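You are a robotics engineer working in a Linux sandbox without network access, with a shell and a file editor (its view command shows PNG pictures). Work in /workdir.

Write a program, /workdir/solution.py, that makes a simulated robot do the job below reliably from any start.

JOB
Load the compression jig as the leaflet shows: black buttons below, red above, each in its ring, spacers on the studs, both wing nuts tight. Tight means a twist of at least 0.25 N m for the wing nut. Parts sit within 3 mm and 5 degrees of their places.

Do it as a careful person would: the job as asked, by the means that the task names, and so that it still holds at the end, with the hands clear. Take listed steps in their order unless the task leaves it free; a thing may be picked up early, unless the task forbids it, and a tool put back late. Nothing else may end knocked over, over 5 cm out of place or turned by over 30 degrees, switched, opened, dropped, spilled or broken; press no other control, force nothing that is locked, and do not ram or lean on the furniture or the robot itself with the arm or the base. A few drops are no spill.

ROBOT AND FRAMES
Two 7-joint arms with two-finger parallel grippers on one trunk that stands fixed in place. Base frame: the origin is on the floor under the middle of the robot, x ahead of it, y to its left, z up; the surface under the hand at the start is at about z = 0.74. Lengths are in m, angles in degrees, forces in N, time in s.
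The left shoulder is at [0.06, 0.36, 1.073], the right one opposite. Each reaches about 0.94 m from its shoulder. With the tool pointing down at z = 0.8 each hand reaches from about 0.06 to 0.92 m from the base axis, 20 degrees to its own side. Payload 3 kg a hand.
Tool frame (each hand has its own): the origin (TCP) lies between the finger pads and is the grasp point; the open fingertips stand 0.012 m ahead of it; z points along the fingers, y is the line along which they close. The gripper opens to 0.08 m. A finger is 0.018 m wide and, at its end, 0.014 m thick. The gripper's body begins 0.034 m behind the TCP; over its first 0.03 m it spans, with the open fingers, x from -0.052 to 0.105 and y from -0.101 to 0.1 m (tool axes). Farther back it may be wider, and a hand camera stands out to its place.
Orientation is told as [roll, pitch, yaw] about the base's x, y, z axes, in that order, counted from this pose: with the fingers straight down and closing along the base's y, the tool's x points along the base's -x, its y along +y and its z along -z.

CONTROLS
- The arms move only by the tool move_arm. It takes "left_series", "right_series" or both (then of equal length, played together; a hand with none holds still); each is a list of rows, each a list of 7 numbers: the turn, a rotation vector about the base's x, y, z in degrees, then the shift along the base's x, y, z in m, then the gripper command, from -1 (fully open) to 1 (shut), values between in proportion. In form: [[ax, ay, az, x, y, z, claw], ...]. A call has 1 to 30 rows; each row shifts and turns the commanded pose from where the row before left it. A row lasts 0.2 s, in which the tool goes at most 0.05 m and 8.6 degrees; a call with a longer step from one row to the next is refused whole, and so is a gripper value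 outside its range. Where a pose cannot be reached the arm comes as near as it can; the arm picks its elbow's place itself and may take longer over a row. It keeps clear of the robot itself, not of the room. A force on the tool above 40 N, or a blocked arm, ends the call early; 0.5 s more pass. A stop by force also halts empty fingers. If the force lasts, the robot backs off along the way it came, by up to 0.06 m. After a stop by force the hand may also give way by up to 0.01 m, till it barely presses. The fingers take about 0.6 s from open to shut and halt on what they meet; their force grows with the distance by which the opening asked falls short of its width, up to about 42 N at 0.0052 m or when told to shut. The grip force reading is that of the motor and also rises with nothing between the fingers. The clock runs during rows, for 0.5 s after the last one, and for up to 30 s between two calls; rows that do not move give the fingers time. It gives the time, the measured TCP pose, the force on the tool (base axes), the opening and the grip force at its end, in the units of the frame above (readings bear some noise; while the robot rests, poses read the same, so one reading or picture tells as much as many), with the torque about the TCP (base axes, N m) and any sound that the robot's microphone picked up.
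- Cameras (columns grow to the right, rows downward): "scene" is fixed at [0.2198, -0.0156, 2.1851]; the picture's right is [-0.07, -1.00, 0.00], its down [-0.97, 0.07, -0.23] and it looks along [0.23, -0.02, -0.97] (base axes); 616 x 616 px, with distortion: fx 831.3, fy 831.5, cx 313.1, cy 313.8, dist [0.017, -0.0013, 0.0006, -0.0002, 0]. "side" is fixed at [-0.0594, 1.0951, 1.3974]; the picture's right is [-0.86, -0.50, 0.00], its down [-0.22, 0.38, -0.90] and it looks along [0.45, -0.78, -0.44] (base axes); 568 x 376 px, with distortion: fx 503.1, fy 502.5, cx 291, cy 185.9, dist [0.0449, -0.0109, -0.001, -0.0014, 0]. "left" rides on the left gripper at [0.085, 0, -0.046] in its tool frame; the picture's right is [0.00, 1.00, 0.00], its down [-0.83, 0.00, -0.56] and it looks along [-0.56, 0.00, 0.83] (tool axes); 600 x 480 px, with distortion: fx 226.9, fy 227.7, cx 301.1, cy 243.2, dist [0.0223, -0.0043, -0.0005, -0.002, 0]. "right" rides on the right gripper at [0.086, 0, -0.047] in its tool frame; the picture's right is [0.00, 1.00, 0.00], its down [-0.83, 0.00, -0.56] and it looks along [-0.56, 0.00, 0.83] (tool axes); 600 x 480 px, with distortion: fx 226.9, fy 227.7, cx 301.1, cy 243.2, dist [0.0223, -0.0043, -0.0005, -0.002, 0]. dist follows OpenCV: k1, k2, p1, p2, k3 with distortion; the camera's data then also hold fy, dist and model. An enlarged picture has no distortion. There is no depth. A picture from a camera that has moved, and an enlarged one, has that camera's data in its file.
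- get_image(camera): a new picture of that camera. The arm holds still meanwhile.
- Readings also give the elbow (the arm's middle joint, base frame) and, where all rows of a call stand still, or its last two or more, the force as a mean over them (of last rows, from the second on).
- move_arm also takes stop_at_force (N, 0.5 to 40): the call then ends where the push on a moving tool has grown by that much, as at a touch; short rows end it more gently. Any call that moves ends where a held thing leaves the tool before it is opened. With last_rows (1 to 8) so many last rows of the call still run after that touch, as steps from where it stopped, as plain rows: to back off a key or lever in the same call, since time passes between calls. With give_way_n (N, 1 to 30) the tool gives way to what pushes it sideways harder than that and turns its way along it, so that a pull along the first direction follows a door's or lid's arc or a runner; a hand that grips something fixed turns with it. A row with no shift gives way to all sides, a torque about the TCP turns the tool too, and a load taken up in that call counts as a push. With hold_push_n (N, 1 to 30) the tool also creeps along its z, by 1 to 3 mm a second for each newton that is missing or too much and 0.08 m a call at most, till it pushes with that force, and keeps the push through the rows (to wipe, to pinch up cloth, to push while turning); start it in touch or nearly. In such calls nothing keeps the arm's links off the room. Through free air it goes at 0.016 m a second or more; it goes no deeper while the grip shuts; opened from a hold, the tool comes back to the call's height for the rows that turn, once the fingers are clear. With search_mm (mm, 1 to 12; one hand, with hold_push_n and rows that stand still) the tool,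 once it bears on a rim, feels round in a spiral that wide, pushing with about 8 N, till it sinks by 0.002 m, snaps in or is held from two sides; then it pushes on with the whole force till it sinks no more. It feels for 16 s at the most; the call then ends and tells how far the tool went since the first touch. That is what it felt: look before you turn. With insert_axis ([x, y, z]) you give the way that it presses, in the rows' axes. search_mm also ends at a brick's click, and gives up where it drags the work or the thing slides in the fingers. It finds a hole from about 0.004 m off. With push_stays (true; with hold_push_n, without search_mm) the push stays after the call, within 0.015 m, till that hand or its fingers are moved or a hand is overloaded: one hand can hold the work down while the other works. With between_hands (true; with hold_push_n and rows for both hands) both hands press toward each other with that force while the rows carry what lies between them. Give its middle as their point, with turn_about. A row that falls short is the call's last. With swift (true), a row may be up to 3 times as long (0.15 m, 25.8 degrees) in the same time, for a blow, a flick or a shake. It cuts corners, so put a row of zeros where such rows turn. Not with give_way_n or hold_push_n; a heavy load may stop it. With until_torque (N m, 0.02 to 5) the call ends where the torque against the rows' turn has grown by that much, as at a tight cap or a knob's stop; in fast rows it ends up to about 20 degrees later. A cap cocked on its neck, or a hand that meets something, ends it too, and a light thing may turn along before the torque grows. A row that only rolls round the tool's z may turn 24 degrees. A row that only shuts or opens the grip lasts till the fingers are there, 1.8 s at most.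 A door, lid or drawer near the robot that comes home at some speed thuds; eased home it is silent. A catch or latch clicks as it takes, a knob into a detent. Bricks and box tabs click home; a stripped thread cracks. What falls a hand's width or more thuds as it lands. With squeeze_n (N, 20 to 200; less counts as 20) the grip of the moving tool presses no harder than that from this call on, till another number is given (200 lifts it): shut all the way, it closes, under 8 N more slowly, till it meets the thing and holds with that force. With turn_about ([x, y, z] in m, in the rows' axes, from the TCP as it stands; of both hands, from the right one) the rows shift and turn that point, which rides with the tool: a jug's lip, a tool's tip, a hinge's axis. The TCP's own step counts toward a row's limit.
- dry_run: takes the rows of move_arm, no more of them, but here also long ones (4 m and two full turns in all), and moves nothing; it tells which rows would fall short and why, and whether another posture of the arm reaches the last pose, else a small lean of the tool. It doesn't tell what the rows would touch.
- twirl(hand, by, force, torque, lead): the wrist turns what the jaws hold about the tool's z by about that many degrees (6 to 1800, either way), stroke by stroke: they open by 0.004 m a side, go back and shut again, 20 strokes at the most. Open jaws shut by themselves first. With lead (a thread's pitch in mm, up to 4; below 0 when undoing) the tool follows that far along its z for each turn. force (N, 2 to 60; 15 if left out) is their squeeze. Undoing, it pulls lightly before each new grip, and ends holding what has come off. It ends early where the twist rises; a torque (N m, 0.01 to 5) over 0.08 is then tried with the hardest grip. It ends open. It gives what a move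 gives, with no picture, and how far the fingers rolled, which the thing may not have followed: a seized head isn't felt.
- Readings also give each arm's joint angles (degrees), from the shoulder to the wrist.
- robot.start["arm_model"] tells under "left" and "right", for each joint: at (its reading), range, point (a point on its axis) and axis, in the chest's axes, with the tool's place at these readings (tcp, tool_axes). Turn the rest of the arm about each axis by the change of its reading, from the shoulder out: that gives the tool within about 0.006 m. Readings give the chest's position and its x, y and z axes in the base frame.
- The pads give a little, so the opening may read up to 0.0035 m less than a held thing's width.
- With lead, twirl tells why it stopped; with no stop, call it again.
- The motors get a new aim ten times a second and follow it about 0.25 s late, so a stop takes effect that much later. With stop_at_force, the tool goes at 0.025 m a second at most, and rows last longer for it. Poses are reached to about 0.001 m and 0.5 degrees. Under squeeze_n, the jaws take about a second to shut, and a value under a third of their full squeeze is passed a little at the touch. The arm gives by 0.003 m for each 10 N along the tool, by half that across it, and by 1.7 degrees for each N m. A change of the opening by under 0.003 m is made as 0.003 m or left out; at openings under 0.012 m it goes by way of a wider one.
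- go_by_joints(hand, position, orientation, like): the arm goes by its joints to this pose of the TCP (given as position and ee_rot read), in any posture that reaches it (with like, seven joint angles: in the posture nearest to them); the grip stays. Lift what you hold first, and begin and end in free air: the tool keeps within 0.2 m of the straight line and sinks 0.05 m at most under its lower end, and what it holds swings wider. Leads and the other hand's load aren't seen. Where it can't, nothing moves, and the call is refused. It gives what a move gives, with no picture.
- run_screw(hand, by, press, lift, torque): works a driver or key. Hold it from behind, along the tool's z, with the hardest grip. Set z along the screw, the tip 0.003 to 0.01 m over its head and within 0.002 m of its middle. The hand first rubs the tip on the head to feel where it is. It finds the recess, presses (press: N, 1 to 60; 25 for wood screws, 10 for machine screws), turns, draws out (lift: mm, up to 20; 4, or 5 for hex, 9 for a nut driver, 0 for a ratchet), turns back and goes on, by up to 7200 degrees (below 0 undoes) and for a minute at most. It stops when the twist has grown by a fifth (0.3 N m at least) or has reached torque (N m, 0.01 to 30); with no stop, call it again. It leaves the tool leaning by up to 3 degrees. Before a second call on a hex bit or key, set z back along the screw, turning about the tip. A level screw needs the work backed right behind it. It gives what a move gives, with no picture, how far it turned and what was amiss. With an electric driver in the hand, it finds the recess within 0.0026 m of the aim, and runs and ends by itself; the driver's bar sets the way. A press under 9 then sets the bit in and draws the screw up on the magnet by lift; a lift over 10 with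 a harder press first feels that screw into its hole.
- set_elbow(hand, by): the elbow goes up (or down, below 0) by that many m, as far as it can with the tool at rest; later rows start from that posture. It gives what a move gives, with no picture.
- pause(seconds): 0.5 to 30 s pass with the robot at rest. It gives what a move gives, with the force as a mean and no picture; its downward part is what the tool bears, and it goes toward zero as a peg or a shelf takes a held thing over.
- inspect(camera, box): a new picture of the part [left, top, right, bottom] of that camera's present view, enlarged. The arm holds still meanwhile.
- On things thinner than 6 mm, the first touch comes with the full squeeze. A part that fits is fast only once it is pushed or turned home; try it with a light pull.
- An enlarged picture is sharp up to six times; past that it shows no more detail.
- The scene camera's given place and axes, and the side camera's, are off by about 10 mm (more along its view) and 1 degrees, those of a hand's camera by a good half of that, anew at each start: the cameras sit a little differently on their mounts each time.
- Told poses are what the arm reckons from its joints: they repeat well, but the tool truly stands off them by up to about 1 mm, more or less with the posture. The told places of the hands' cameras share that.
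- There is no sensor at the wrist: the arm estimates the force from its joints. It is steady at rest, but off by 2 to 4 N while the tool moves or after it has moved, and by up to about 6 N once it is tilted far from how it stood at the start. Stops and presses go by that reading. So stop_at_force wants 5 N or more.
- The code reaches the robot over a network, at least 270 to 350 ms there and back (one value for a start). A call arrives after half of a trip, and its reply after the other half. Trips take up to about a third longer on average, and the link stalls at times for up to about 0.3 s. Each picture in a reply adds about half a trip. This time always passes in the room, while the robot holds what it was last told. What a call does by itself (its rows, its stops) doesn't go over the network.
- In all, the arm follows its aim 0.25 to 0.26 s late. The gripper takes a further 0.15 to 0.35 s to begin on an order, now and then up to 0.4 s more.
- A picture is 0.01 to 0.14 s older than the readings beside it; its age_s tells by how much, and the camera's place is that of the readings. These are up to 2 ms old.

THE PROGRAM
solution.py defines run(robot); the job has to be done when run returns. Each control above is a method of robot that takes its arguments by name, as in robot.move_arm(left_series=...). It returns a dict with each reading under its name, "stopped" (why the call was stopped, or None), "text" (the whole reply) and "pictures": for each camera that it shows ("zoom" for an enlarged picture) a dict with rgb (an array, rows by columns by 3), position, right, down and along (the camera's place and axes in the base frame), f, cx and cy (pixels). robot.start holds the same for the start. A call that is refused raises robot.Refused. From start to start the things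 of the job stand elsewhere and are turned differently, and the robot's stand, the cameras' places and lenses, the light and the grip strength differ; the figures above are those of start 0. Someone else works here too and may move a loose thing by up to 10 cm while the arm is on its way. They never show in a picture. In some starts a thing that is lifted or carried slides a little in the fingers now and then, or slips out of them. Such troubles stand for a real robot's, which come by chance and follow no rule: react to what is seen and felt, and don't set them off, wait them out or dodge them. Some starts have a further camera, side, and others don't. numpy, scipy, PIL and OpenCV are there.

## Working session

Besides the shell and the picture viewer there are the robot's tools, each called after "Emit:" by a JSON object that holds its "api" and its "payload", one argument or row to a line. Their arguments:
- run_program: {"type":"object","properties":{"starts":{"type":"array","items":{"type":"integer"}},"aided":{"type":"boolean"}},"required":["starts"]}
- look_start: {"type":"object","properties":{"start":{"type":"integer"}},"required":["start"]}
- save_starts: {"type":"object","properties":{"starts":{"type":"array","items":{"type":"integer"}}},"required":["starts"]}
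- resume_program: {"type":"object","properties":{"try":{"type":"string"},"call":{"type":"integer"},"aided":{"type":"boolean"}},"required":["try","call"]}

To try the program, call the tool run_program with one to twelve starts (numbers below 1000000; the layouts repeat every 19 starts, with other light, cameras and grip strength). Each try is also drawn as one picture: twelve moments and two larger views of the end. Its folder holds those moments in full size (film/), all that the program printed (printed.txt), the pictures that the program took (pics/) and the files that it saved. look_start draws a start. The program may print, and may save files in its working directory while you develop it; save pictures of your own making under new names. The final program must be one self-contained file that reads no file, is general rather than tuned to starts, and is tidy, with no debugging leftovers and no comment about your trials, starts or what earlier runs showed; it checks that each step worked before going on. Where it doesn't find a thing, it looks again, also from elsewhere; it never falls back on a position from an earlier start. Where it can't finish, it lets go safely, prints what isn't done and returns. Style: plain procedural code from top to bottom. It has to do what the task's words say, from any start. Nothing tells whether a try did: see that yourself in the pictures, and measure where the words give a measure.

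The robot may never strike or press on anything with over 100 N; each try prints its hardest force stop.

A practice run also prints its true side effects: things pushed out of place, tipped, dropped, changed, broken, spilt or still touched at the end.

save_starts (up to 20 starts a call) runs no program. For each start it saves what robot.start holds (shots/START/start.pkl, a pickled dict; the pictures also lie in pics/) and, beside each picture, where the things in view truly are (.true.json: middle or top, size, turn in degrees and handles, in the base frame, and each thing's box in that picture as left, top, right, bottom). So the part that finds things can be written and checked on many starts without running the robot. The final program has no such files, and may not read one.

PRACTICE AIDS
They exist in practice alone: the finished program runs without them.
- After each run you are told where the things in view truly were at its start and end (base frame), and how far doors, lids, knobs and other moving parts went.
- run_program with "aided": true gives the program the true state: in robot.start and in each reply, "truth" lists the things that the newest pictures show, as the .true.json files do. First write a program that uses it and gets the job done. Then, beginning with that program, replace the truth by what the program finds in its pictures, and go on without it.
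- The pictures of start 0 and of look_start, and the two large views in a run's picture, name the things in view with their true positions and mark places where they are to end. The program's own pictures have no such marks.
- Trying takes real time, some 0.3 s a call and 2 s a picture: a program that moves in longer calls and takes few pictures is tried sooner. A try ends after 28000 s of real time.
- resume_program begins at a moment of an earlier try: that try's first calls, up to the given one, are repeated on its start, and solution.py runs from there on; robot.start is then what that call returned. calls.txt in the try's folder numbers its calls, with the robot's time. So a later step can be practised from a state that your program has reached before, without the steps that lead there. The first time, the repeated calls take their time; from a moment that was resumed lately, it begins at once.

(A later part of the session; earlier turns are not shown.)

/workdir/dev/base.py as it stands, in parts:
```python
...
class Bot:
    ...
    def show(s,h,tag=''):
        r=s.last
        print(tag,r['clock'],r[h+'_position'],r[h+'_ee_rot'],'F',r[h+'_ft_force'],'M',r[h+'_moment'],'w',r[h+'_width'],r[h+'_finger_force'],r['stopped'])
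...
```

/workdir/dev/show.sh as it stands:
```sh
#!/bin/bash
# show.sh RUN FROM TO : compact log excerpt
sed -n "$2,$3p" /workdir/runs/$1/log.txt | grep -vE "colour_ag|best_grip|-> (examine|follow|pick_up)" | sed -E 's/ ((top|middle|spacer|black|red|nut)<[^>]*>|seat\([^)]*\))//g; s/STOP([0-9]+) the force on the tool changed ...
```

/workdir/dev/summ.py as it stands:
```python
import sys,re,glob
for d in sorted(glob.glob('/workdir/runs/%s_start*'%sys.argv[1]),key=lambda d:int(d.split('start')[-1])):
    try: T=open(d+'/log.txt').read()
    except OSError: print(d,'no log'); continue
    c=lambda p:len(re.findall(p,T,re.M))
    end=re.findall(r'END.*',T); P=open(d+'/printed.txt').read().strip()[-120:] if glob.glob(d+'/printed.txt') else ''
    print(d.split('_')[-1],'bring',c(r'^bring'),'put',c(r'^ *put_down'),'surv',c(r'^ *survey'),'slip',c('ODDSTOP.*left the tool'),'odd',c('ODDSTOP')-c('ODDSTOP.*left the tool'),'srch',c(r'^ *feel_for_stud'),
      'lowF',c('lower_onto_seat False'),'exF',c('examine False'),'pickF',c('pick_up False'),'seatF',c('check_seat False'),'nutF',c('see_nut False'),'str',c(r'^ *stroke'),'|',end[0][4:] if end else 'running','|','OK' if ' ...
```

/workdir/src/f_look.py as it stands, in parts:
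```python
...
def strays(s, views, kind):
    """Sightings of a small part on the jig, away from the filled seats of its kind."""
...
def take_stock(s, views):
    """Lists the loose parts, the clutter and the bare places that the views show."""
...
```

Emit:
{"api": "run_program", "payload": {
  "starts": [17,0,2,5,22,23,27,30],
  "aided": true
}}

```text
start 17: the program ran to its end; ended at 375 s after 186 calls; force stops 0; side effects: none; picture: runs/031_start17/film.png
truly, at the start (base frame, m): compression jig middle [0.622, -0.069, 0.776], turned -23.0 degrees; spacer ring middle [0.806, -0.038, 0.745], turned 169.0 degrees; spacer ring middle [0.549, 0.354, 0.745], turned -82.0 degrees; rubber button middle [0.607, -0.459, 0.746], turned -78.0 degrees; rubber button middle [0.877, -0.059, 0.746], turned 168.0 degrees; rubber button middle [0.713, -0.254, 0.746], turned 113.0 degrees; middle plate middle [0.706, 0.17, 0.758], turned -80.0 degrees; spacer ring middle [0.88, 0.093, 0.745], turned 164.0 degrees; spacer ring middle [0.567, 0.103, 0.745], turned 99.0 degrees; rubber button middle [0.807, -0.304, 0.746], turned 48.0 degrees; rubber button middle [0.772, -0.09, 0.746], turned 162.0 degrees; rubber button middle [0.791, -0.204, 0.746], turned 126.0 degrees; top plate middle [0.785, 0.184, 0.758], turned -80.0 degrees; wing nut middle [0.644, -0.281, 0.75], turned -59.0 degrees; wing nut middle [0.886, -0.258, 0.75], turned 96.0 degrees; plate rest middle [0.746, 0.177, 0.747], turned -80.0 degrees
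truly, at the end (base frame, m): compression jig middle [0.622, -0.069, 0.776], turned -23.0 degrees; spacer ring middle [0.683, -0.095, 0.763], turned -154.0 degrees; spacer ring middle [0.549, 0.354, 0.745], turned -82.0 degrees; rubber button middle [0.59, -0.055, 0.764], turned 34.0 degrees; rubber button middle [0.654, -0.083, 0.764], turned -142.0 degrees; rubber button middle [0.621, -0.069, 0.764], turned -163.0 degrees; middle plate middle [0.65, -0.011, 0.744], turned -24.0 degrees; spacer ring middle [0.88, 0.093, 0.745], turned 164.0 degrees; spacer ring middle [0.561, -0.042, 0.763], turned 166.0 degrees; rubber button middle [0.807, -0.304, 0.746], turned 48.0 degrees; rubber button middle [0.772, -0.09, 0.746], turned 162.0 degrees; rubber button middle [0.791, -0.204, 0.746], turned 126.0 degrees; top plate middle [0.785, 0.184, 0.758], turned -80.0 degrees; wing nut middle [0.644, -0.281, 0.75], turned -59.0 degrees; wing nut middle [0.886, -0.258, 0.75], turned 96.0 degrees
Not done: a part (middle) cannot be taken. Parts not in place: middle, spacer, spacer, red, red, red, top, nut, nut. The wing nuts are not tight.

start 0: the program ran to its end; ended at 5415 s after 2403 calls; force stops 0; side effects: none; picture: runs/031_start0/film.png
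truly, at the start (base frame, m): compression jig middle [0.568, 0.0, 0.776], turned -90.0 degrees; spacer ring middle [0.652, 0.491, 0.745], turned -90.0 degrees; spacer ring middle [0.471, 0.454, 0.745], turned 112.0 degrees; rubber button middle [0.476, -0.139, 0.746], turned 69.0 degrees; rubber button middle [0.443, 0.035, 0.746], turned 162.0 degrees; rubber button middle [0.564, -0.408, 0.746], turned -111.0 degrees; middle plate middle [0.554, 0.252, 0.758], turned -108.0 degrees; spacer ring middle [0.436, 0.317, 0.745], turned -177.0 degrees; spacer ring middle [0.698, 0.102, 0.745], turned -150.0 degrees; rubber button middle [0.705, 0.053, 0.746], turned 174.0 degrees; rubber button middle [0.624, -0.404, 0.746], turned 157.0 degrees; rubber button middle [0.653, -0.019, 0.746], turned 79.0 degrees; top plate middle [0.63, 0.228, 0.758], turned -108.0 degrees; wing nut middle [0.481, -0.205, 0.75], turned -50.0 degrees; wing nut middle [0.655, -0.102, 0.75], turned 50.0 degrees; plate rest middle [0.592, 0.24, 0.747], turned -108.0 degrees
truly, at the end (base frame, m): compression jig middle [0.568, 0.0, 0.776], turned -90.0 degrees; spacer ring middle [0.568, 0.067, 0.783], turned -150.0 degrees; spacer ring middle [0.568, -0.067, 0.783], turned 51.0 degrees; rubber button middle [0.569, -0.035, 0.764], turned 69.0 degrees; rubber button middle [0.568, 0.0, 0.764], turned 178.0 degrees; rubber button middle [0.569, 0.036, 0.764], turned -51.0 degrees; middle plate middle [0.569, 0.0, 0.774], turned -90.0 degrees; spacer ring middle [0.568, 0.067, 0.763], turned 152.0 degrees; spacer ring middle [0.568, -0.067, 0.763], turned 104.0 degrees; rubber button middle [0.569, -0.034, 0.785], turned 125.0 degrees; rubber button middle [0.569, 0.036, 0.785], turned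 -158.0 degrees; rubber button middle [0.569, 0.001, 0.785], turned 5.0 degrees; top plate middle [0.569, 0.001, 0.804], turned -90.0 degrees; wing nut middle [0.481, -0.205, 0.75], turned -50.0 degrees; wing nut middle [0.655, -0.102, 0.75], turned 50.0 degrees
Not done: too many attempts failed. Parts not in place: middle, spacer, spacer, red, red, red, top, nut, nut. The wing nuts are not tight.

start 2: the program ran to its end; ended at 1357 s after 627 calls; force stops 1, the hardest at 40 N; side effects: none; picture: runs/031_start2/film.png
truly, at the start (base frame, m): compression jig middle [0.6, 0.024, 0.776], turned 179.0 degrees; spacer ring middle [0.619, 0.257, 0.745], turned 99.0 degrees; spacer ring middle [0.741, 0.394, 0.745], turned 64.0 degrees; rubber button middle [0.701, -0.394, 0.746], turned -57.0 degrees; rubber button middle [0.509, -0.088, 0.746], turned 81.0 degrees; rubber button middle [0.777, 0.023, 0.746], turned -170.0 degrees; middle plate middle [0.719, 0.207, 0.758], turned -94.0 degrees; spacer ring middle [0.883, 0.13, 0.745], turned 17.0 degrees; spacer ring middle [0.659, 0.34, 0.745], turned 154.0 degrees; rubber button middle [0.623, 0.176, 0.746], turned -143.0 degrees; rubber button middle [0.592, -0.085, 0.746], turned -84.0 degrees; rubber button middle [0.533, -0.379, 0.746], turned 23.0 degrees; top plate middle [0.799, 0.201, 0.758], turned -94.0 degrees; wing nut middle [0.733, -0.123, 0.75], turned -170.0 degrees; wing nut middle [0.84, -0.225, 0.75], turned -159.0 degrees; plate rest middle [0.759, 0.204, 0.747], turned -94.0 degrees
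truly, at the end (base frame, m): compression jig middle [0.6, 0.024, 0.776], turned 178.0 degrees; spacer ring middle [0.533, 0.026, 0.763], turned 66.0 degrees; spacer ring middle [0.534, 0.025, 0.783], turned 32.0 degrees; rubber button middle [0.566, 0.024, 0.764], turned 114.0 degrees; rubber button middle [0.6, 0.023, 0.764], turned -146.0 degrees; rubber button middle [0.635, 0.022, 0.764], turned -126.0 degrees; middle plate middle [0.6, 0.023, 0.774], turned -1.0 degrees; spacer ring middle [0.667, 0.022, 0.763], turned 150.0 degrees; spacer ring middle [0.667, 0.021, 0.783], turned 146.0 degrees; rubber button middle [0.635, 0.022, 0.785], turned -84.0 degrees; rubber button middle [0.6, 0.023, 0.785], turned -161.0 degrees; rubber button middle [0.565, 0.025, 0.785], turned -24.0 degrees; top plate middle [0.6, 0.024, 0.795], turned -1.0 degrees; wing nut middle [0.667, 0.022, 0.816], turned 123.0 degrees; wing nut middle [0.533, 0.025, 0.815], turned -10.0 degrees
The jig is loaded and both wing nuts are tight.

start 5: the program ran to its end; ended at 811 s after 386 calls; force stops 1, the hardest at 40 N; side effects: none; picture: runs/031_start5/film.png
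truly, at the start (base frame, m): compression jig middle [0.567, 0.012, 0.776], turned -85.0 degrees; spacer ring middle [0.573, 0.381, 0.745], turned 123.0 degrees; spacer ring middle [0.658, 0.051, 0.745], turned 43.0 degrees; rubber button middle [0.675, -0.017, 0.746], turned 15.0 degrees; rubber button middle [0.72, -0.267, 0.746], turned -166.0 degrees; rubber button middle [0.681, -0.143, 0.746], turned -29.0 degrees; middle plate middle [0.708, 0.232, 0.758], turned -105.0 degrees; spacer ring middle [0.787, 0.346, 0.745], turned -51.0 degrees; spacer ring middle [0.579, 0.331, 0.745], turned -43.0 degrees; rubber button middle [0.731, 0.014, 0.746], turned -114.0 degrees; rubber button middle [0.739, -0.199, 0.746], turned -104.0 degrees; rubber button middle [0.659, -0.228, 0.746], turned -133.0 degrees; top plate middle [0.786, 0.211, 0.758], turned -105.0 degrees; wing nut middle [0.848, -0.131, 0.75], turned -153.0 degrees; wing nut middle [0.477, -0.161, 0.75], turned 51.0 degrees; plate rest middle [0.747, 0.221, 0.747], turned -105.0 degrees
truly, at the end (base frame, m): compression jig middle [0.567, 0.012, 0.776], turned -85.0 degrees; spacer ring middle [0.573, -0.055, 0.783], turned -22.0 degrees; spacer ring middle [0.573, -0.055, 0.763], turned -11.0 degrees; rubber button middle [0.566, 0.012, 0.764], turned 20.0 degrees; rubber button middle [0.563, 0.046, 0.764], turned -174.0 degrees; rubber button middle [0.571, -0.022, 0.764], turned -39.0 degrees; middle plate middle [0.567, 0.011, 0.774], turned -84.0 degrees; spacer ring middle [0.561, 0.078, 0.783], turned 154.0 degrees; spacer ring middle [0.561, 0.079, 0.763], turned -68.0 degrees; rubber button middle [0.569, 0.014, 0.785], turned -128.0 degrees; rubber button middle [0.569, 0.05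, 0.785], turned -74.0 degrees; rubber button middle [0.57, -0.019, 0.785], turned -120.0 degrees; top plate middle [0.615, 0.089, 0.753], turned -85.0 degrees; wing nut middle [0.848, -0.131, 0.75], turned -153.0 degrees; wing nut middle [0.477, -0.161, 0.75], turned 51.0 degrees
Not done: a part (top) cannot be taken. Parts not in place: top, nut, nut. The wing nuts are not tight.

start 22: the program ran to its end; ended at 1004 s after 477 calls; force stops 0; side effects: none; picture: runs/031_start22/film.png
truly, at the start (base frame, m): compression jig middle [0.505, -0.008, 0.776], turned 10.0 degrees; spacer ring middle [0.688, 0.057, 0.745], turned 95.0 degrees; spacer ring middle [0.652, 0.431, 0.745], turned -94.0 degrees; rubber button middle [0.485, 0.087, 0.746], turned -164.0 degrees; rubber button middle [0.538, -0.341, 0.746], turned 172.0 degrees; rubber button middle [0.376, -0.159, 0.746], turned -152.0 degrees; middle plate middle [0.548, 0.183, 0.758], turned -89.0 degrees; spacer ring middle [0.396, 0.386, 0.745], turned -49.0 degrees; spacer ring middle [0.492, 0.349, 0.745], turned -35.0 degrees; rubber button middle [0.607, -0.163, 0.746], turned -5.0 degrees; rubber button middle [0.602, -0.385, 0.746], turned -102.0 degrees; rubber button middle [0.519, -0.487, 0.746], turned 159.0 degrees; top plate middle [0.628, 0.185, 0.758], turned -89.0 degrees; wing nut middle [0.671, -0.176, 0.75], turned 0.0 degrees; wing nut middle [0.496, -0.171, 0.75], turned -128.0 degrees; plate rest middle [0.588, 0.184, 0.747], turned -89.0 degrees
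truly, at the end (base frame, m): compression jig middle [0.505, -0.008, 0.776], turned 10.0 degrees; spacer ring middle [0.44, -0.02, 0.763], turned -163.0 degrees; spacer ring middle [0.571, 0.004, 0.783], turned 157.0 degrees; rubber button middle [0.505, -0.008, 0.764], turned -167.0 degrees; rubber button middle [0.54, -0.002, 0.764], turned -170.0 degrees; rubber button middle [0.47, -0.014, 0.764], turned 174.0 degrees; middle plate middle [0.506, -0.008, 0.774], turned -170.0 degrees; spacer ring middle [0.439, -0.02, 0.783], turned 178.0 degrees; spacer ring middle [0.571, 0.005, 0.763], turned -109.0 degrees; rubber button middle [0.505, -0.008, 0.785], turned -88.0 degrees; rubber button middle [0.472, -0.014, 0.785], turned -137.0 degrees; rubber button middle [0.539, -0.002, 0.785], turned 117.0 degrees; top plate middle [0.505, -0.007, 0.795], turned -170.0 degrees; wing nut middle [0.439, -0.02, 0.816], turned -30.0 degrees; wing nut middle [0.571, 0.004, 0.815], turned 136.0 degrees
The jig is loaded and both wing nuts are tight.

start 23: the program ran to its end; ended at 762 s after 383 calls; force stops 0; side effects: none; picture: runs/031_start23/film.png
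truly, at the start (base frame, m): compression jig middle [0.518, 0.0, 0.776], turned -90.0 degrees; spacer ring middle [0.603, 0.417, 0.745], turned -44.0 degrees; spacer ring middle [0.65, 0.332, 0.745], turned 156.0 degrees; rubber button middle [0.587, -0.215, 0.746], turned -1.0 degrees; rubber button middle [0.397, -0.364, 0.746], turned -14.0 degrees; rubber button middle [0.658, 0.011, 0.746], turned -37.0 degrees; middle plate middle [0.466, 0.279, 0.758], turned -114.0 degrees; spacer ring middle [0.653, 0.404, 0.745], turned -12.0 degrees; spacer ring middle [0.411, 0.027, 0.745], turned 107.0 degrees; rubber button middle [0.45, -0.104, 0.746], turned -104.0 degrees; rubber button middle [0.584, -0.378, 0.746], turned -173.0 degrees; rubber button middle [0.404, -0.299, 0.746], turned 51.0 degrees; top plate middle [0.539, 0.247, 0.758], turned -114.0 degrees; wing nut middle [0.628, -0.271, 0.75], turned -62.0 degrees; wing nut middle [0.385, -0.048, 0.75], turned 88.0 degrees; plate rest middle [0.502, 0.263, 0.747], turned -114.0 degrees
truly, at the end (base frame, m): compression jig middle [0.518, 0.0, 0.776], turned -90.0 degrees; spacer ring middle [0.518, 0.066, 0.783], turned -90.0 degrees; spacer ring middle [0.518, 0.067, 0.763], turned 109.0 degrees; rubber button middle [0.518, -0.035, 0.764], turned -1.0 degrees; rubber button middle [0.518, 0.034, 0.764], turned 12.0 degrees; rubber button middle [0.518, 0.0, 0.764], turned -103.0 degrees; middle plate middle [0.518, -0.001, 0.774], turned -90.0 degrees; spacer ring middle [0.518, -0.067, 0.783], turned -74.0 degrees; spacer ring middle [0.518, -0.067, 0.763], turned -15.0 degrees; rubber button middle [0.518, 0.0, 0.785], turned -75.0 degrees; rubber button middle [0.519, 0.034, 0.785], turned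 -160.0 degrees; rubber button middle [0.519, -0.035, 0.785], turned 66.0 degrees; top plate middle [0.456, 0.079, 0.744], turned -101.0 degrees; wing nut middle [0.628, -0.271, 0.75], turned -62.0 degrees; wing nut middle [0.385, -0.048, 0.75], turned 88.0 degrees
Not done: a part (top) cannot be taken. Parts not in place: top, nut, nut. The wing nuts are not tight.

start 27: the program ran to its end; ended at 456 s after 231 calls; force stops 0; side effects: none; picture: runs/031_start27/film.png
truly, at the start (base frame, m): compression jig middle [0.686, 0.068, 0.776], turned -61.0 degrees; spacer ring middle [0.519, 0.259, 0.745], turned 41.0 degrees; spacer ring middle [0.775, 0.274, 0.745], turned -72.0 degrees; rubber button middle [0.792, -0.095, 0.746], turned 78.0 degrees; rubber button middle [0.53, -0.025, 0.746], turned 35.0 degrees; rubber button middle [0.584, -0.067, 0.746], turned 94.0 degrees; middle plate middle [0.613, 0.265, 0.758], turned -90.0 degrees; spacer ring middle [0.652, 0.399, 0.745], turned -126.0 degrees; spacer ring middle [0.763, 0.354, 0.745], turned 77.0 degrees; rubber button middle [0.761, -0.199, 0.746], turned -144.0 degrees; rubber button middle [0.747, -0.323, 0.746], turned -114.0 degrees; rubber button middle [0.476, -0.163, 0.746], turned -83.0 degrees; top plate middle [0.693, 0.265, 0.758], turned -90.0 degrees; wing nut middle [0.528, -0.101, 0.75], turned -38.0 degrees; wing nut middle [0.676, -0.278, 0.75], turned 104.0 degrees; plate rest middle [0.653, 0.265, 0.747], turned -90.0 degrees
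truly, at the end (base frame, m): compression jig middle [0.686, 0.068, 0.776], turned -61.0 degrees; spacer ring middle [0.653, 0.126, 0.763], turned 41.0 degrees; spacer ring middle [0.719, 0.01, 0.763], turned 68.0 degrees; rubber button middle [0.703, 0.038, 0.764], turned 153.0 degrees; rubber button middle [0.669, 0.099, 0.764], turned 142.0 degrees; rubber button middle [0.686, 0.068, 0.764], turned 123.0 degrees; middle plate middle [0.62, 0.027, 0.744], turned -60.0 degrees; spacer ring middle [0.652, 0.399, 0.745], turned -126.0 degrees; spacer ring middle [0.763, 0.354, 0.745], turned 77.0 degrees; rubber button middle [0.761, -0.199, 0.746], turned -144.0 degrees; rubber button middle [0.747, -0.323, 0.746], turned -114.0 degrees; rubber button middle [0.476, -0.163, 0.746], turned -83.0 degrees; top plate middle [0.693, 0.265, 0.758], turned -90.0 degrees; wing nut middle [0.528, -0.101, 0.75], turned -38.0 degrees; wing nut middle [0.676, -0.278, 0.75], turned 104.0 degrees
Not done: a part (middle) cannot be taken. Parts not in place: middle, spacer, spacer, red, red, red, top, nut, nut. The wing nuts are not tight.

start 30: the program ran to its end; ended at 3238 s after 1525 calls; force stops 0; side effects: none; picture: runs/031_start30/film.png
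truly, at the start (base frame, m): compression jig middle [0.543, -0.199, 0.776], turned 57.0 degrees; spacer ring middle [0.678, -0.055, 0.745], turned 46.0 degrees; spacer ring middle [0.511, 0.314, 0.745], turned -89.0 degrees; rubber button middle [0.501, 0.037, 0.746], turned -156.0 degrees; rubber button middle [0.671, -0.275, 0.746], turned 56.0 degrees; rubber button middle [0.564, -0.347, 0.746], turned 103.0 degrees; middle plate middle [0.623, 0.088, 0.758], turned -71.0 degrees; spacer ring middle [0.45, 0.155, 0.745], turned 177.0 degrees; spacer ring middle [0.71, 0.269, 0.745], turned 165.0 degrees; rubber button middle [0.731, -0.21, 0.746], turned 155.0 degrees; rubber button middle [0.703, -0.116, 0.746], turned 146.0 degrees; rubber button middle [0.616, -0.412, 0.746], turned -168.0 degrees; top plate middle [0.699, 0.115, 0.758], turned -71.0 degrees; wing nut middle [0.652, -0.214, 0.75], turned 120.0 degrees; wing nut middle [0.658, -0.321, 0.75], turned -3.0 degrees; plate rest middle [0.661, 0.101, 0.747], turned -71.0 degrees
truly, at the end (base frame, m): compression jig middle [0.543, -0.199, 0.776], turned 57.0 degrees; spacer ring middle [0.507, -0.255, 0.763], turned 30.0 degrees; spacer ring middle [0.579, -0.142, 0.783], turned -137.0 degrees; rubber button middle [0.562, -0.169, 0.764], turned 172.0 degrees; rubber button middle [0.543, -0.199, 0.764], turned 38.0 degrees; rubber button middle [0.524, -0.229, 0.764], turned 86.0 degrees; middle plate middle [0.542, -0.199, 0.774], turned -123.0 degrees; spacer ring middle [0.579, -0.143, 0.763], turned 132.0 degrees; spacer ring middle [0.507, -0.255, 0.783], turned -159.0 degrees; rubber button middle [0.561, -0.17, 0.785], turned 167.0 degrees; rubber button middle [0.543, -0.199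, 0.785], turned 143.0 degrees; rubber button middle [0.524, -0.228, 0.785], turned -155.0 degrees; top plate middle [0.542, -0.199, 0.795], turned -123.0 degrees; wing nut middle [0.507, -0.256, 0.816], turned -89.0 degrees; wing nut middle [0.823, -0.204, 0.749], turned -84.0 degrees
Not done: a part (nut) cannot be taken. Parts not in place: nut. The wing nuts are not tight.
```

```bash
cd /workdir && python3 dev/summ.py 031 | cut -c1-150; for d in runs/031_start*; do echo $d; grep -n "INJECT\|ODDSTOP" $d/log.txt | cut -c1-170 | head -12; done
```

```text
start0 bring 64 put 1 surv 140 slip 1 odd 0 srch 0 lowF 1 exF 47 pickF 1 seatF 12 nutF 0 str 0 | sim 5414 s, real 2501 s, 2402 calls |  attempts faile
start2 bring 43 put 2 surv 8 slip 1 odd 1 srch 0 lowF 1 exF 2 pickF 16 seatF 3 nutF 0 str 0 | sim 1356 s, real 590 s, 626 calls | OK worst 6.5: 1.0 0.
start5 bring 32 put 3 surv 4 slip 0 odd 1 srch 0 lowF 1 exF 1 pickF 2 seatF 1 nutF 0 str 0 | sim 810 s, real 426 s, 385 calls | Not done: a part (top)
start17 bring 20 put 1 surv 1 slip 0 odd 0 srch 0 lowF 1 exF 0 pickF 0 seatF 3 nutF 0 str 0 | sim 374 s, real 213 s, 185 calls |  cannot be taken. Par
start22 bring 31 put 2 surv 7 slip 0 odd 0 srch 0 lowF 0 exF 3 pickF 3 seatF 1 nutF 0 str 0 | sim 1004 s, real 495 s, 476 calls | OK worst 6.5: 0.0 0.
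start23 bring 32 put 2 surv 5 slip 0 odd 0 srch 2 lowF 2 exF 1 pickF 1 seatF 0 nutF 0 str 0 | sim 761 s, real 388 s, 382 calls | Not done: a part (top
start27 bring 22 put 0 surv 4 slip 0 odd 0 srch 1 lowF 1 exF 0 pickF 0 seatF 0 nutF 0 str 0 | sim 455 s, real 242 s, 230 calls |  cannot be taken. Par
start30 bring 69 put 2 surv 73 slip 1 odd 0 srch 1 lowF 0 exF 21 pickF 2 seatF 0 nutF 0 str 0 | sim 3237 s, real 1427 s, 1524 calls | Not done: a part
runs/031_start0
713:      INJECT top @230 [552.8 98.5 855.3|0.3 0.0 -97.2]
809:      ODDSTOP @266 t540 stopped in row 4 (left hand): the held thing left the tool; the commanded pose is now the measured one [450.0 -599.8 1050.1|-0.2 0.0 13.5] [56
runs/031_start17
428:      INJECT middle @139 [620.4 -67.9 827.0|0.1 0.1 -23.2]
runs/031_start2
290:      INJECT black @100 [587.7 -44.1 855.0|-0.1 0.0 6.2]
534:      INJECT middle @173 [598.9 24.0 826.8|0.2 -0.3 -1.1]
915:      INJECT red @305 [563.4 25.5 794.7|-0.1 -0.2 -1.2]
1009:      INJECT nut @332 [678.8 -3.6 854.9|0.2 0.0 148.0]
1097:      INJECT nut @372 [685.6 -99.3 855.2|0.0 0.2 100.2]
1324:    ODDSTOP @488 t1027 stopped in row 6 (right hand): the held thing left the tool; the commanded pose is now the measured one [800.5 -112.3 854.3|-0.2 -13.5 18.3] [
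1372:      INJECT nut @513 [532.2 24.7 855.3|0.0 -0.2 178.5]
1510:    ODDSTOP @583 t1243 stopped in row 1 (right hand): the force on the tool passed its limit at 40 N (the readings are from after the stop); the commanded pose is no
runs/031_start22
90:      INJECT spacer @38 [510.7 1.7 854.8|0.1 0.2 82.3]
274:      INJECT spacer @115 [538.9 279.5 855.0|0.1 0.0 -76.7]
823:      INJECT red @283 [527.9 -262.2 854.7|-0.1 0.0 20.9]
995:      INJECT nut @338 [489.8 -153.2 855.1|-0.1 0.0 66.8]
runs/031_start23
155:        INJECT spacer @68 [518.3 -66.5 825.5|0.1 -0.1 90.0]
490:      INJECT middle @180 [448.5 69.5 855.1|0.2 0.1 84.1]
827:      INJECT red @286 [518.5 34.6 807.6|-0.1 -0.2 89.7]
983:      INJECT top @337 [440.4 1.3 855.0|-0.1 0.0 -90.4]
runs/031_start27
95:      INJECT spacer @39 [725.6 47.4 854.7|-0.1 0.1 -56.3]
158:        INJECT spacer @69 [718.3 10.3 806.4|0.0 0.1 -60.7]
386:      INJECT black @143 [622.6 57.4 854.4|-0.1 -0.1 104.7]
523:      INJECT middle @185 [620.4 31.6 855.2|0.2 -0.1 -60.5]
runs/031_start30
344:      ODDSTOP @114 t229 stopped in row 5 (left hand): the held thing left the tool; the commanded pose is now the measured one [450.5 -599.3 1049.5|-0.2 0.0 13.5] [60
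416:      INJECT middle @139 [589.0 26.6 855.2|0.1 0.0 -83.6]
528:      INJECT spacer @178 [684.4 199.8 855.4|0.1 0.0 -68.3]
579:      INJECT spacer @203 [619.1 28.4 855.6|-0.1 0.0 -89.2]
923:      INJECT top @311 [576.5 -37.3 854.9|0.0 0.0 -99.5]
1074:      INJECT nut @368 [609.2 -211.6 855.1|-0.2 0.1 99.4]
1170:      INJECT nut @420 [578.3 -142.0 855.3|0.1 0.2 162.7]
1226:    INJECT nut @447 [670.3 -120.5 855.3|-0.3 25.1 102.9]
runs/031_start5
99:      INJECT spacer @41 [573.7 -53.3 831.8|0.0 0.0 80.1]
479:      INJECT spacer @171 [571.8 -14.2 854.6|-0.1 0.0 -81.3]
560:    ODDSTOP @209 t421 stopped in row 2 (left hand): the force on the tool passed its limit at 40 N (the readings are from after the stop); the commanded pose is now t
921:      INJECT top @313 [557.6 51.1 855.5|-0.3 -0.2 -89.5]
```

```bash
cd /workdir && f() { dev/show.sh $1 $2 $3 ${4:-150} | grep -vE "^move (l|r) \[[^]]*\] *(step=0.0[0-9]*)?$|-> (bring|survey|approach|check_stack|seat_part|carry_to_seat|put_down) None|^check_seat |^set_jaws"; }; f 031_start0 713 905 | awk '!/^fit \(v[0-9]+ v[0-9]+\) (middle|top|jig) -> .* 0\.[0-4]/' | cut -c1-230 | head -120
```

```text
INJECT top @230 [552.8 98.5 855.3|0.3 0 -97.2]
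move l [494.4 0.1 855.0|0 0 -89.7] -> injected off -58.4 -98.4 -0.3|7.5 at [552.8 98.5 855.3|0.3 0 -97.2] w0.0 F[-1.1, -1.1, 0.4] M-0.29 DRIFT -35 [14
-> seat_part False
move l [552.8 98.5 895.1|0.1 0 -97.2] step=0.03-> None off -0.1 0.8 0.6|0.2 DRIFT -33 [142.8, -40.6, -111.8, 122.2, -49.9, 52.3, -36.4]
survey   @232
move l [450.0 600.0 1050.0|0 0 -13.4] -> None off -0.3 0.3 0.1|0.3 DRIFT -31 [43.5, -40.5, -67.1, 134.8, -39.8, 68.9, -14.3]
fit (v81 v80) top -> (<594.6 170.7 754.0|0 0 77.0> 0.857) vs truth [-0.4  0.7 -1. ] tilt 2 yaw -103.0
take_stock  (v76 ..6) -> None jig <569.1 0.1 740.0|0 0 90.4> loose top(595 171) nut(658 -100) nut(488 -202)
bring   @246
approach   @246
examine  left  @247
fit (v82) top -> (<594.9 171.1 754.0|0 0 77.0> 0.709) vs truth [-0.1  1.1 -1. ] tilt 2 yaw -103.0
-> approach grip(l hold <-1.8 0 10.2|180.0 10.0 -180.0>)
pick_up  grip(l hold <-1.8 0 10.2|180.0 10.0 -180.0>)  @248
move l [594.9 171.1 764.4|0 10.0 -103.0] stop_at_force=10-> None off 0 -0.1 -0.1|0.3 at [594.9 171.2 764.5|0.1 9.9 -102.7] w60.1 F[-0.8, -0.7, 0.2] M-
put_down  grip(l hold <-1.8 0 10.2|180.0 10.0 -180.0>)  @251
stance_at_bare_place  grip(l hold <-1.8 0 10.2|180.0 10.0 -180.0>) -> [400.0 140.0 754.4|0 10.0 -117.9]
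move l [400.0 140.0 754.4|0 10.0 -117.9] stop_at_force=8-> None off -0.2 -0.2 -0.2|0.2 at [400.2 140.2 754.6|-0.2 10.0 -117.8] w47.8 F[-0.6, 0.1, -3.1
-> put_down True
check_stack   @255
fit (v83) jig -> (<568.8 2.1 740.0|0 0 90.3> 0.746) vs truth [0.8 2.2 0.5] tilt 0 yaw -90.0
fit (v83) middle -> (<569.0 1.3 770.5|0.1 0 90.0> 0.972) vs truth [0.  1.3 0.5] tilt 0 yaw -90.0
-> check_seat True
fit (v83) spacer -> (<568.8 -64.8 778.5|0 0 90.3> 0.907) vs truth [0.8 2.2 0.2] tilt 0 yaw 51.0
-> check_seat True
fit (v83) spacer -> (<568.3 68.9 778.5|0 0 90.3> 0.863) vs truth [0.3 1.9 0.2] tilt 0 yaw -150.0
-> check_seat True
fit (v83) red -> (<569.1 2.3 778.5|0 0 90.3> 0.926) vs truth [ 0.1  1.3 -0.2] tilt 0 yaw 5.0
-> check_seat True
fit (v83) red -> (<569.5 -32.7 778.5|0 0 90.3> 0.926) vs truth [ 0.5  1.3 -0.2] tilt 0 yaw 125.0
-> check_seat True
fit (v83) red -> (<568.6 37.3 778.5|0 0 90.3> 0.938) vs truth [-0.4  1.3 -0.2] tilt 0 yaw -158.0
-> check_seat True
bring   @257
approach   @257
examine  left  @258
fit (v84) top -> (<399.8 140.2 740.0|0 0 -118.2> 0.846) vs truth [-0.2  1.2  0. ] tilt 0 yaw -118.0
-> approach grip(l hold <0 0 14.0|-180.0 0 -180.0>)
pick_up  grip(l hold <0 0 14.0|-180.0 0 -180.0>)  @259
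move l [399.8 140.2 754.0|0 0 -118.2] stop_at_force=10-> None off -0.3 0.2 0.2|0.3 at [400.1 140.0 753.8|0 0.3 -118.1] w59.9 F[-0.2, 0.4, 0.2] M-0.11 
seat_part  grip(l hold <0 0 14.0|-180.0 0 -180.0>)  @262
carry_to_seat  grip(l hold <0 0 14.0|-180.0 0 -180.0>)  @262
follow_slide  grip(l hold <0 0 14.0|-180.0 0 -180.0>)  @263
fit (v85) top -> (<494.3 1.6 840.7|0.3 0.1 -89.6> 0.956) vs truth [ 0.3  1.6 -0.3] tilt 0 yaw -90.0
fit (v85) top -> (<494.7 -0.2 840.9|1.7 -2.7 -89.6> 0.696) vs truth [ 0.6  0.  -0.1] tilt 0 yaw -90.0
fit (v86) jig -> (<568.6 2.0 739.9|0 0 90.5> 0.831) vs truth [0.6 2.  0.4] tilt 0 yaw -90.0
-> carry_to_seat [568.2 2.2 805.2|-0.2 -0.1 -89.5]
lower_onto_seat  grip(l hold <-0.1 0.5 14.2|-179.8 -0.1 180.0>) [568.2 2.2 805.2|-0.2 -0.1 -89.5]  @265
ODDSTOP @266 t540 stopped in row 4 (left hand): the held thing left the tool; the commanded pose is now the measured one [450.0 -599.8 1050.1|-0.2 0 1
move l [568.2 2.2 832.2|-0.2 -0.1 -89.5] -> STOP4 the held thing left the tool off 0.1 -0.7 -0.7|0.2 at [568.1 2.9 832.9|-0.2 -0.3 -89.7] w37.7 F[-1.6
-> lower_onto_seat False
-> seat_part False
survey   @268
fit (v89 v92) top -> (<570.7 -1.6 754.0|0 0 90.6> 0.615) vs truth [  1.7  -2.6 -46. ] tilt 10 yaw -90.0
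take_stock  (v87 ..6) -> None jig <569.5 0.8 740.0|0 0 90.6> loose nut(658 -98) nut(488 -200)
check_stack   @282
fit (v93) jig -> (<568.8 2.1 740.0|0 0 90.3> 0.681) vs truth [0.8 2.1 0.5] tilt 0 yaw -90.0
fit (v93) middle -> (<569.2 1.2 770.5|0 0 90.1> 0.578) vs truth [0.3 1.2 0.5] tilt 0 yaw -90.0
-> check_seat False
fit (v93) spacer -> (<569.1 -65.4 778.5|0 0 90.3> 0.337) vs truth [1.1 1.6 0.2] tilt 0 yaw 51.0
-> check_seat False
fit (v93) spacer -> (<562.5 64.2 778.5|0 0 90.3> 0.28) vs truth [-5.5 -2.8  0.2] tilt 0 yaw -150.0
-> check_seat False
fit (v93) red -> (<566.1 -1.0 778.5|0 0 90.3> 0.288) vs truth [-2.9 -2.  -0.3] tilt 0 yaw 5.0
-> check_seat False
fit (v93) red -> (<566.5 -33.2 778.5|0 0 90.3> 0.383) vs truth [-2.5  0.8 -0.3] tilt 0 yaw 125.0
-> check_seat False
fit (v93) red -> (<566.5 43.6 778.5|0 0 90.3> 0.281) vs truth [-2.5  7.6 -0.2] tilt 0 yaw -158.0
-> check_seat False
move l [568.8 2.1 880.0|0 0 -49.7] -> None off -0.5 -0.2 -0.7|0
fit (v94 v95) jig -> (<568.8 1.6 740.0|0 0 90.8> 0.614) vs truth [0.8 1.6 0.5] tilt 0 yaw -90.0
-> check_seat False
fit (v94 v95) spacer -> (<566.4 -71.6 778.5|-0.4 0.1 90.8> 0.344) vs truth [-1.7 -4.6  0.2] tilt 0 yaw 51.0
-> check_seat False
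fit (v94 v95) spacer -> (<574.9 74.0 785.6|0 -0.3 90.8> 0.406) vs truth [6.9 7.  7.3] tilt 0 yaw -150.0
-> check_seat False
fit (v94 v95) red -> (<562.7 1.7 784.9|-0.1 0 90.8> 0.337) vs truth [-6.3  0.7  6.2] tilt 0 yaw 5.0
-> check_seat False
fit (v94 v95) red -> (<566.3 -36.1 781.9|-0.4 0.1 90.8> 0.338) vs truth [-2.8 -2.1  3.1] tilt 0 yaw 125.0
-> check_seat False
fit (v94 v95) red -> (<561.7 30.1 782.2|0 0.1 90.8> 0.354) vs truth [-7.3 -5.9  3.4] tilt 0 yaw -158.0
-> check_seat False
bring   @288
approach   @288
examine  left  @289
fit (v96) red -> (<584.0 -47.0 778.5|0 0 90.8> 0.366) vs truth [ 15.  -13.   -0.2] tilt 0 yaw 125.0
fit (v96 v97) red -> (<545.0 -13.7 768.3|64.5 0.1 90.1> 0.636) vs truth [-17.4 -13.7   7. ] tilt 0 yaw 178.0
survey   @292
fit (v98) middle -> (<987.7 -243.9 740.0|0 0 9.2> 0.418) vs truth [ 418.7 -243.9  -30. ] tilt 0 yaw -90.0
fit (v100 v103) middle -> (<935.2 -81.4 754.0|0 0 82.9> 0.538) vs truth [366.2 -81.4 -16. ] tilt 0 yaw -90.0
fit (v103 v100) top -> (<566.5 1.5 754.0|0 0 89.9> 0.556) vs truth [ -2.5   0.5 -46. ] tilt 10 yaw -90.0
strays  (v103 v100) red -> ()
strays  (v103 v100) spacer -> ()
take_stock  (v98 ..6) -> None jig <569.9 0.3 740.0|0 0 90.2> loose middle(935 -81) spacer(252 -270) nut(658 -100) nut(488 -202)
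bring   @306
```

```bash
cd /workdir && cat > dev/brief.sh <<'EOF'
#!/bin/bash
# brief.sh RUN FROM TO [width]: only the decisions
/workdir/dev/show.sh $1 $2 $3 400 | grep -vE "^move (l|r) \[[^]]*\] *(step=0.0[0-9]*)?(-> None.*)?$|-> (bring|survey|approach|check_stack|seat_part|carry_to_seat|put_down) None|^check_seat |^set_jaws +[a-z]+ 0[0-9]|^approach|^pick_up|^seat_part|^carry_to|^follow_sl|check_seat True|^examine|^survey|^lower_onto|strays.*\(\)$|seat_part (True|False)|^put_down|centre_button" | awk '!/^fit \(v[0-9]+ v[0-9]+\) (middle|top) -> .* 0\.[0-4]/ && !/^fit .* jig -> .* 0\.[6-9]/' | sed -E 's/ DRIFT.*//; s/stop_at_force=[0-9]+//; s/take_stock.*loose/stock/; s/the commanded pose is now the measured one//; s/ vs truth/ T/; s/-180\.0/180/g; s/\.0([ |>])/\1/g' | cut -c1-${4:-130}
EOF
chmod +x dev/brief.sh; dev/brief.sh 031_start2 1009 1560 | awk '{k=$1" "$2" "$3; print}' | head -130
```

```text
INJECT nut @332 [678.8 -3.6 854.9|0.2 0 148.0]
move r [666.6 22.8 855|0 0 178.4] -> injected off -12.2 26.4 0.1|30.4 at [678.8 -3.6 854.9|0.2 0 148.0] w0 F[0.3, -0.9, 1.0] M0.1
strays  (v111 v108) nut -> ((<664 22 799|0 0 0> 0.523))
stock nut(606 -100) nut(840 -222)
check_stack   @347
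fit (v112) top -> (<599.4 24.2 790.9|0 -0.1 178.9> 0.922) T [-0.6  0.2 -0.1] tilt 0 yaw -1.0
bring   @350
fit (v113) nut -> (<603.3 -101.3 740|0 0 25> 0.853) T [-0.7  0.7  0.5] tilt 0 yaw -155.0
-> approach grip(r hold <0 0 14|180 0 -160>)
move r [603.3 -101.3 754|0 0 45.0] -> None off -0.3 0 0.1|0.1 at [603.6 -101.3 753.9|-0.1 0 45.1] w29.8 F[-0.5, 0.1, -1.0] M0.08
set_jaws  right 0 -> 0162 at [603.6 -101.4 753.8|-0.1 0 45.1] w16.2 F[-0.6, 0.2, -0.9] M0.09
fit (v114) nut -> (<665.6 22.3 841.2|0 0 163.5> 0.929) T [-0.4  0.3 -0.3] tilt 0 yaw -17.0
fit (v114) nut -> (<665.6 22.6 841.8|0.1 -2.2 163.2> 0.877) T [0.  0.5 0.3] tilt 0 yaw -17.0
-> carry_to_seat [665.7 22.7 812.8|0 0 -175.8]
move r [665.7 22.7 812.3|0 0 -175.8] -> STOP off -1 0.3 -7.9|0.1 at [666.7 22.4 820.2|0 0.1 -175.9] w16.2 F[-0.1, -0.2, 1.5] M0.2
-> lower_onto_seat True
spin  right [0.6658, 0223, 0.8064] 220 7.5 -> False at [666.1 22.4 819.2|0.1 -0.1 -35.7] w16.2 F[3.0, 1.1, 1.7] M0.28
see_nut   @363
fit (v116) nut -> (<665.2 22.3 804.5|0 0 -56.8> 0.886) T [-1.8  0.3 -1. ] tilt 0 yaw 123.0
-> see_nut True
bring   @365
fit (v117) nut -> (<838.8 -224.4 740|0 0 21.5> 0.841) T [-1.2  0.6  0.5] tilt 0 yaw -159.0
-> approach grip(r hold <0 0 14|180 0 180>)
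move r [838.8 -224.4 754|0 0 21.5] -> None off 0.4 -0.1 0.1|0.1 at [838.4 -224.3 753.9|0 -0.1 21.5] w30 F[-0.5, 0.4, 0.8] M0.24
set_jaws  right 0 -> 0172 at [838.4 -224.2 753.8|0 -0.1 21.5] w17.2 F[-0.4, 0.5, 0.7] M0.24
SOUND 09, -0.3412, 1.2548]
right joints allow a turn about the tool's z of: [220.0, -160.0]
chest position: [0.0001, 0, 1.0731]
chest axes: [[1.0, 0, 0], [0.0, 1.0, 0], [0.0, 0, 1.0]]
heard: thud
INJECT nut @372 [685.6 -99.3 855.2|0 0.2 100.2]
move r [532.2 25.5 855|0 0 178.6] -> injected off -153.4 124.8 -0.2|78.4 at [685.6 -99.3 855.2|0 0.2 100.2] w0 F[0.1, -1.1, -0.3] 
stock nut(856 -152)
check_stack   @387
fit (v124) top -> (<599 24.2 790.9|0 0 178.7> 0.957) T [-1.   0.2 -0.1] tilt 0 yaw -1.0
bring   @390
fit (v125) nut -> (<847.5 -154.8 740|0 0 36> 0.576) T [-8.5  3.2  1.5] tilt 90 yaw -177.0
fit (v125 v126) nut -> (<854.7 -147.7 747.4|73.2 -6.2 1.2> 0.63) T [-1.4  0.2  1.4] tilt 90 yaw -177.0
-> approach grip(r hold <-9.3 0 16.4|-126.8 0 -90>)
move r [853.7 -162.1 759.5|-6.6 -19.9 93.5] -> None off -0.3 0 0.1|0.1 at [854 -162.1 759.4|-6.7 -20 93.5] w54 F[-0.9, -0.8, 1.3] 
set_jaws  right 0 -> 0275 at [854.3 -162.3 762.2|-6.4 -19.8 93.3] w27.5 F[-0.7, -2.0, 5.0] M0.26
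bring   @399
fit (v127 v128) nut -> (<845.3 -146.6 752.6|110.1 -6.5 13.2> 0.631) T [-1.  -0.1 -0. ] tilt 90 yaw -177.0
-> approach grip(r hold <-12.5 0 10.2|-79.9 0 -90>)
move r [847.7 -160.5 760.4|-6.6 -9.9 104.4] -> None off 0.7 -0.1 0.4|0.1 at [847 -160.4 760|-6.7 -9.9 104.4] w53.6 F[-0.5, -0.5, 0
set_jaws  right 0 -> 0115 at [847.1 -160.5 760.3|-6.7 -9.9 104.4] w11.5 F[-0.5, -0.5, 0.7] M0.23
bring   @408
fit (v129 v130) nut -> (<838.9 -141.2 747.8|75.3 -5 -27.3> 0.629) T [-1.   0.9  1.5] tilt 90 yaw 155.0
-> approach grip(r hold <-9.8 0 15.6|-124.7 0 -90>)
move r [831.4 -153.6 759.1|-5.4 -19.9 64.5] -> None off -0.1 0 0.1|0.2 at [831.5 -153.6 759|-5.2 -20.1 64.5] w53.8 F[0.9, -0.8, 2.
set_jaws  right 0 -> 0275 at [832.2 -154 762.3|-5.3 -19.8 64.5] w27.5 F[0.1, -2.3, 7.4] M0.24
bring   @417
fit (v131 v132) nut -> (<834.8 -137.3 750.9|106.5 -3.1 -28> 0.609) T [ 0.2  0.7 -1. ] tilt 90 yaw 154.0
-> approach grip(r hold <-11.1 0 11.5|-93.5 0 -90>)
move r [827.7 -149.9 757.9|-3.3 -20 63.1] -> None off 0.2 0.3 -0.1|0.1 at [827.5 -150.2 758|-3.3 -20 63.0] w54 F[-0.2, -1.0, 1.8] 
set_jaws  right 0 -> 0275 at [828.4 -150.5 761.6|-3.3 -20.2 63.0] w27.5 F[0.6, -1.0, 6.6] M0.22
bring   @426
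fit (v133 v134) nut -> (<830.9 -133.8 751.2|106.6 -5.9 -29.8> 0.699) T [ 0.2  1.3 -0.8] tilt 90 yaw 150.0
-> approach grip(r hold <-10.5 0 13.2|-93.4 0 -90>)
move r [823 -145.8 760|-6.3 -19.9 62.3] -> None off 0.3 -0.3 -0.1|0.3 at [822.7 -145.5 760.1|-6.6 -20 62.6] w54 F[0.3, -1.8, 2.6] 
set_jaws  right 0 -> 0271 at [822.8 -145.7 762.6|-6.2 -19.8 62.5] w27.1 F[-1.2, -2.3, 7.5] M0.22
bring   @435
fit (v135 v136) nut -> (<825.6 -130.5 752.7|111.6 -3.4 -32.1> 0.71) T [-0.4  1.1 -0.2] tilt 90 yaw 145.0
-> approach grip(r hold <-10.9 0 10.8|-88.4 0 -90>)
move r [817.8 -142.1 759.1|-3.6 -20 59.1] -> None off -0.4 -0.4 0.1|0.2 at [818.2 -141.7 759|-3.7 -19.8 58.9] w54 F[-0.7, -0.8, 2.
set_jaws  right 0 -> 0269 at [818.5 -142.1 762|-3.6 -19.9 58.9] w26.9 F[-0.7, -1.1, 5.8] M0.23
bring   @444
fit (v137 v138) nut -> (<819.6 -129.8 748.6|73 0 -29.4> 0.583) T [-2.3 -1.5  2.7] tilt 90 yaw 142.0
-> approach grip(r hold <-10.7 0 12.4|-127 0 -90>)
move r [812.6 -142.3 756.6|0 -20 60.6] -> None off 0.5 0 0|0.1 at [812.1 -142.3 756.6|0 -20.1 60.6] w54 F[-0.7, -0.8, 0.7] M0.12
set_jaws  right 0 -> 0107 at [812.3 -142.4 756.7|-0.1 -20.2 60.6] w10.7 F[-1.0, -1.1, 1.1] M0.22
bring   @453
fit (v139 v140) nut -> (<825.3 -113 751|107.7 -2 -59.5> 0.541) T [ 0.8 -0.2 -1.1] tilt 90 yaw 116.0
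stock nut(816 -118)
bring   @470
fit (v147) nut -> (<822.1 -116.4 740|0 0 -1.4> 0.54) T [6.1 1.6 1.5] tilt 90 yaw 116.0
fit (v147 v148) nut -> (<824.7 -113.1 751.1|106.3 -4.8 -60.9> 0.641) T [ 0.  -0.2 -0.9] tilt 90 yaw 116.0
-> approach grip(r hold <-10.8 0 12.6|-93.7 0 -90>)
move r [811.8 -119.5 759.2|-5.1 -19.9 30.8] -> None off -0.2 -0.4 0.2|0.2 at [812 -119.1 759|-5.1 -20.1 30.9] w53.8 F[-0.6, -0.8, 
set_jaws  right 0 -> 0269 at [812.7 -119.4 762.2|-4.9 -20.4 30.8] w26.9 F[-0.4, -1.0, 6.0] M0.15
bring   @480
fit (v149 v150) nut -> (<823.1 -107.5 751.8|107.3 -0.2 -62.7> 0.62) T [ 0.2  0.9 -0.3] tilt 90 yaw 113.0
-> approach grip(r hold <-11.8 0 9.4|-92.7 0 -90>)
move r [810.4 -114 756.7|-0.2 -20 27.3] -> None off 0.3 0.4 -0.2|0.1 at [810.1 -114.4 756.9|-0.3 -19.9 27.3] w54 F[0.1, -0.8, 1.7]
set_jaws  right 0 -> 0393 at [810.1 -114.2 756|-0.3 -19.9 27.2] w39.3 F[-0.3, -0.8, 1.6] M0.32
stance_at_bare_place  grip(r hold <-11.8 0 9.4|-92.7 0 -90>) -> [720 -100 761.3|0 40 -53.5]
ODDSTOP @488 t1027 stopped in row 6 (right hand): the held thing left the tool;  [800.5 -112.3 854.3|-0.2 -13.5 18.3] [449.8 599.7
SOUND .0731]
chest axes: [[1.0, 0, 0001], [0.0, 1.0, 0001], [0.0001, 0001, 1.0]]
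heard: thud
stopped in row 6 (right hand): the held thing left the tool; 
move r [720 -100 773.3|0 40 -53.5] -> STOP6 the held thing left the tool off -80.5 12.3 -81|71.8 at [800.5 -112.3 854.3|-0.2 -13.5
-> put_down False
stock nut(828 -256)
check_stack   @503
fit (v157) top -> (<599.2 24 790.9|-0.1 0 178.7> 0.908) T [-0.8  0.  -0.1] tilt 0 yaw -1.0
bring   @506
fit (v158) nut -> (<828.1 -258.3 740|0 0 106.8> 0.887) T [-0.9  0.7  0.5] tilt 0 yaw 107.0
-> approach grip(r hold <0 0 14|180 0 180>)
move r [828.1 -258.3 754|0 0 106.8] -> None off 0.1 -0.2 0.1|0.3 at [828 -258.1 753.9|0 0.1 107.1] w29.6 F[0.1, -0.6, -0.1] M0.28
set_jaws  right 0 -> 0172 at [828 -258.2 753.8|0 0.1 107.1] w17.2 F[0.0, -0.6, -0.1] M0.25
INJECT nut @513 [532.2 24.7 855.3|0 -0.2 178.5]
move r [532.4 25.4 855|0 0 178.7] -> injected off 0.2 0.7 -0.3|0.2 at [532.2 24.7 855.3|0 -0.2 178.5] w0 F[0.1, -1.0, -0.9] M0.28
stock nut(492 -150)
check_stack   @528
fit (v165) top -> (<599.3 24.1 791|0 0 178.8> 0.94) T [-0.7  0.1 -0. ] tilt 0 yaw -1.0
bring   @531
fit (v166) nut -> (<493.2 -151.7 740|0 0 1.5> 0.51) T [ 3.2 -2.7  1.5] tilt 90 yaw -118.0
fit (v166 v167) nut -> (<498.3 -155.3 752.2|111.4 3.1 -120.8> 0.707) T [-0.  -1.1 -0.7] tilt 90 yaw -118.0
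-> approach grip(r hold <-11 0 10.7|-88.6 0 -90>)
move r [486.1 -148.4 758.4|3.3 -20 -32.0] -> None off 0 -0.2 -0.5|0.2 at [486.1 -148.2 758.9|3.3 -20.1 -31.8] w53.8 F[-0.6, -1.9, 
set_jaws  right 0 -> 026 at [485.8 -146.8 762.1|3.1 -20 -31.7] w26 F[-3.1, 0.6, 12.5] M0.13
bring   @540
fit (v168 v169) nut -> (<492.4 -151.3 749.4|74.8 1.2 -58.9> 0.565) T [-0.3 -2.6  3.2] tilt 90 yaw -50.0
-> approach grip(r hold <-10.6 0 13.2|-125.2 0 -90>)
move r [480.1 -159 758.1|1.3 -20 30.7] -> None off 0.1 -0.7 0.2|0.2 at [480 -158.3 757.9|1.2 -19.8 30.8] w54 F[-0.5, -1.7, 1.7] M0
set_jaws  right 0 -> 0118 at [480 -158.6 757.8|1.2 -19.7 30.8] w11.8 F[-0.5, -1.6, 1.7] M0.16
bring   @549
fit (v170 v171) nut -> (<503 -149.6 751.9|111.3 3.1 -27.5> 0.613) T [ 1.3  1.8 -0.9] tilt 90 yaw -22.0
-> approach grip(r hold <-11 0 10.7|-88.7 0 -90>)
move r [496.8 -162.1 758.2|3.3 -20 61.3] -> None off -0.1 -0.6 -0.1|0.1 at [496.9 -161.5 758.3|3.3 -20.1 61.2] w54 F[-1.1, -0.8, 2
set_jaws  right 0 -> 0262 at [496.8 -161.4 762|2.8 -20.2 61.4] w26.2 F[-4.3, -0.9, 12.2] M0.19
bring   @558
fit (v172 v173) nut -> (<505.3 -152.4 750.4|104.8 2.3 -15.3> 0.649) T [-0.5  0.8 -1.3] tilt 90 yaw -17.0
-> approach grip(r hold <-11.4 0 11.2|-95.2 0 -90>)
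move r [501.8 -166.4 757|2.4 -20 73.9] -> None off 0.3 -0.4 -0.1|0.2 at [501.5 -166 757.1|2.6 -20.1 73.8] w54 F[-0.1, -0.9, 0.5] M
set_jaws  right 0 -> 0265 at [501.1 -166 762|2 -20.2 74.1] w26.5 F[-4.7, -0.7, 14.6] M0.18
move r [501.4 -166.3 802|2.3 -20.1 73.9] step=0.03-> the arm fell short off 0.3 0.1 5.3|0.3 at [501.1 -166.4 796.7|2.3 -19.8 73.9]
bring   @567
fit (v174 v175) nut -> (<504.4 -162.2 752.9|112.9 -2.2 -2.1> 0.74) T [-0.8 -1.9  0.8] tilt 125 yaw -1.0
```

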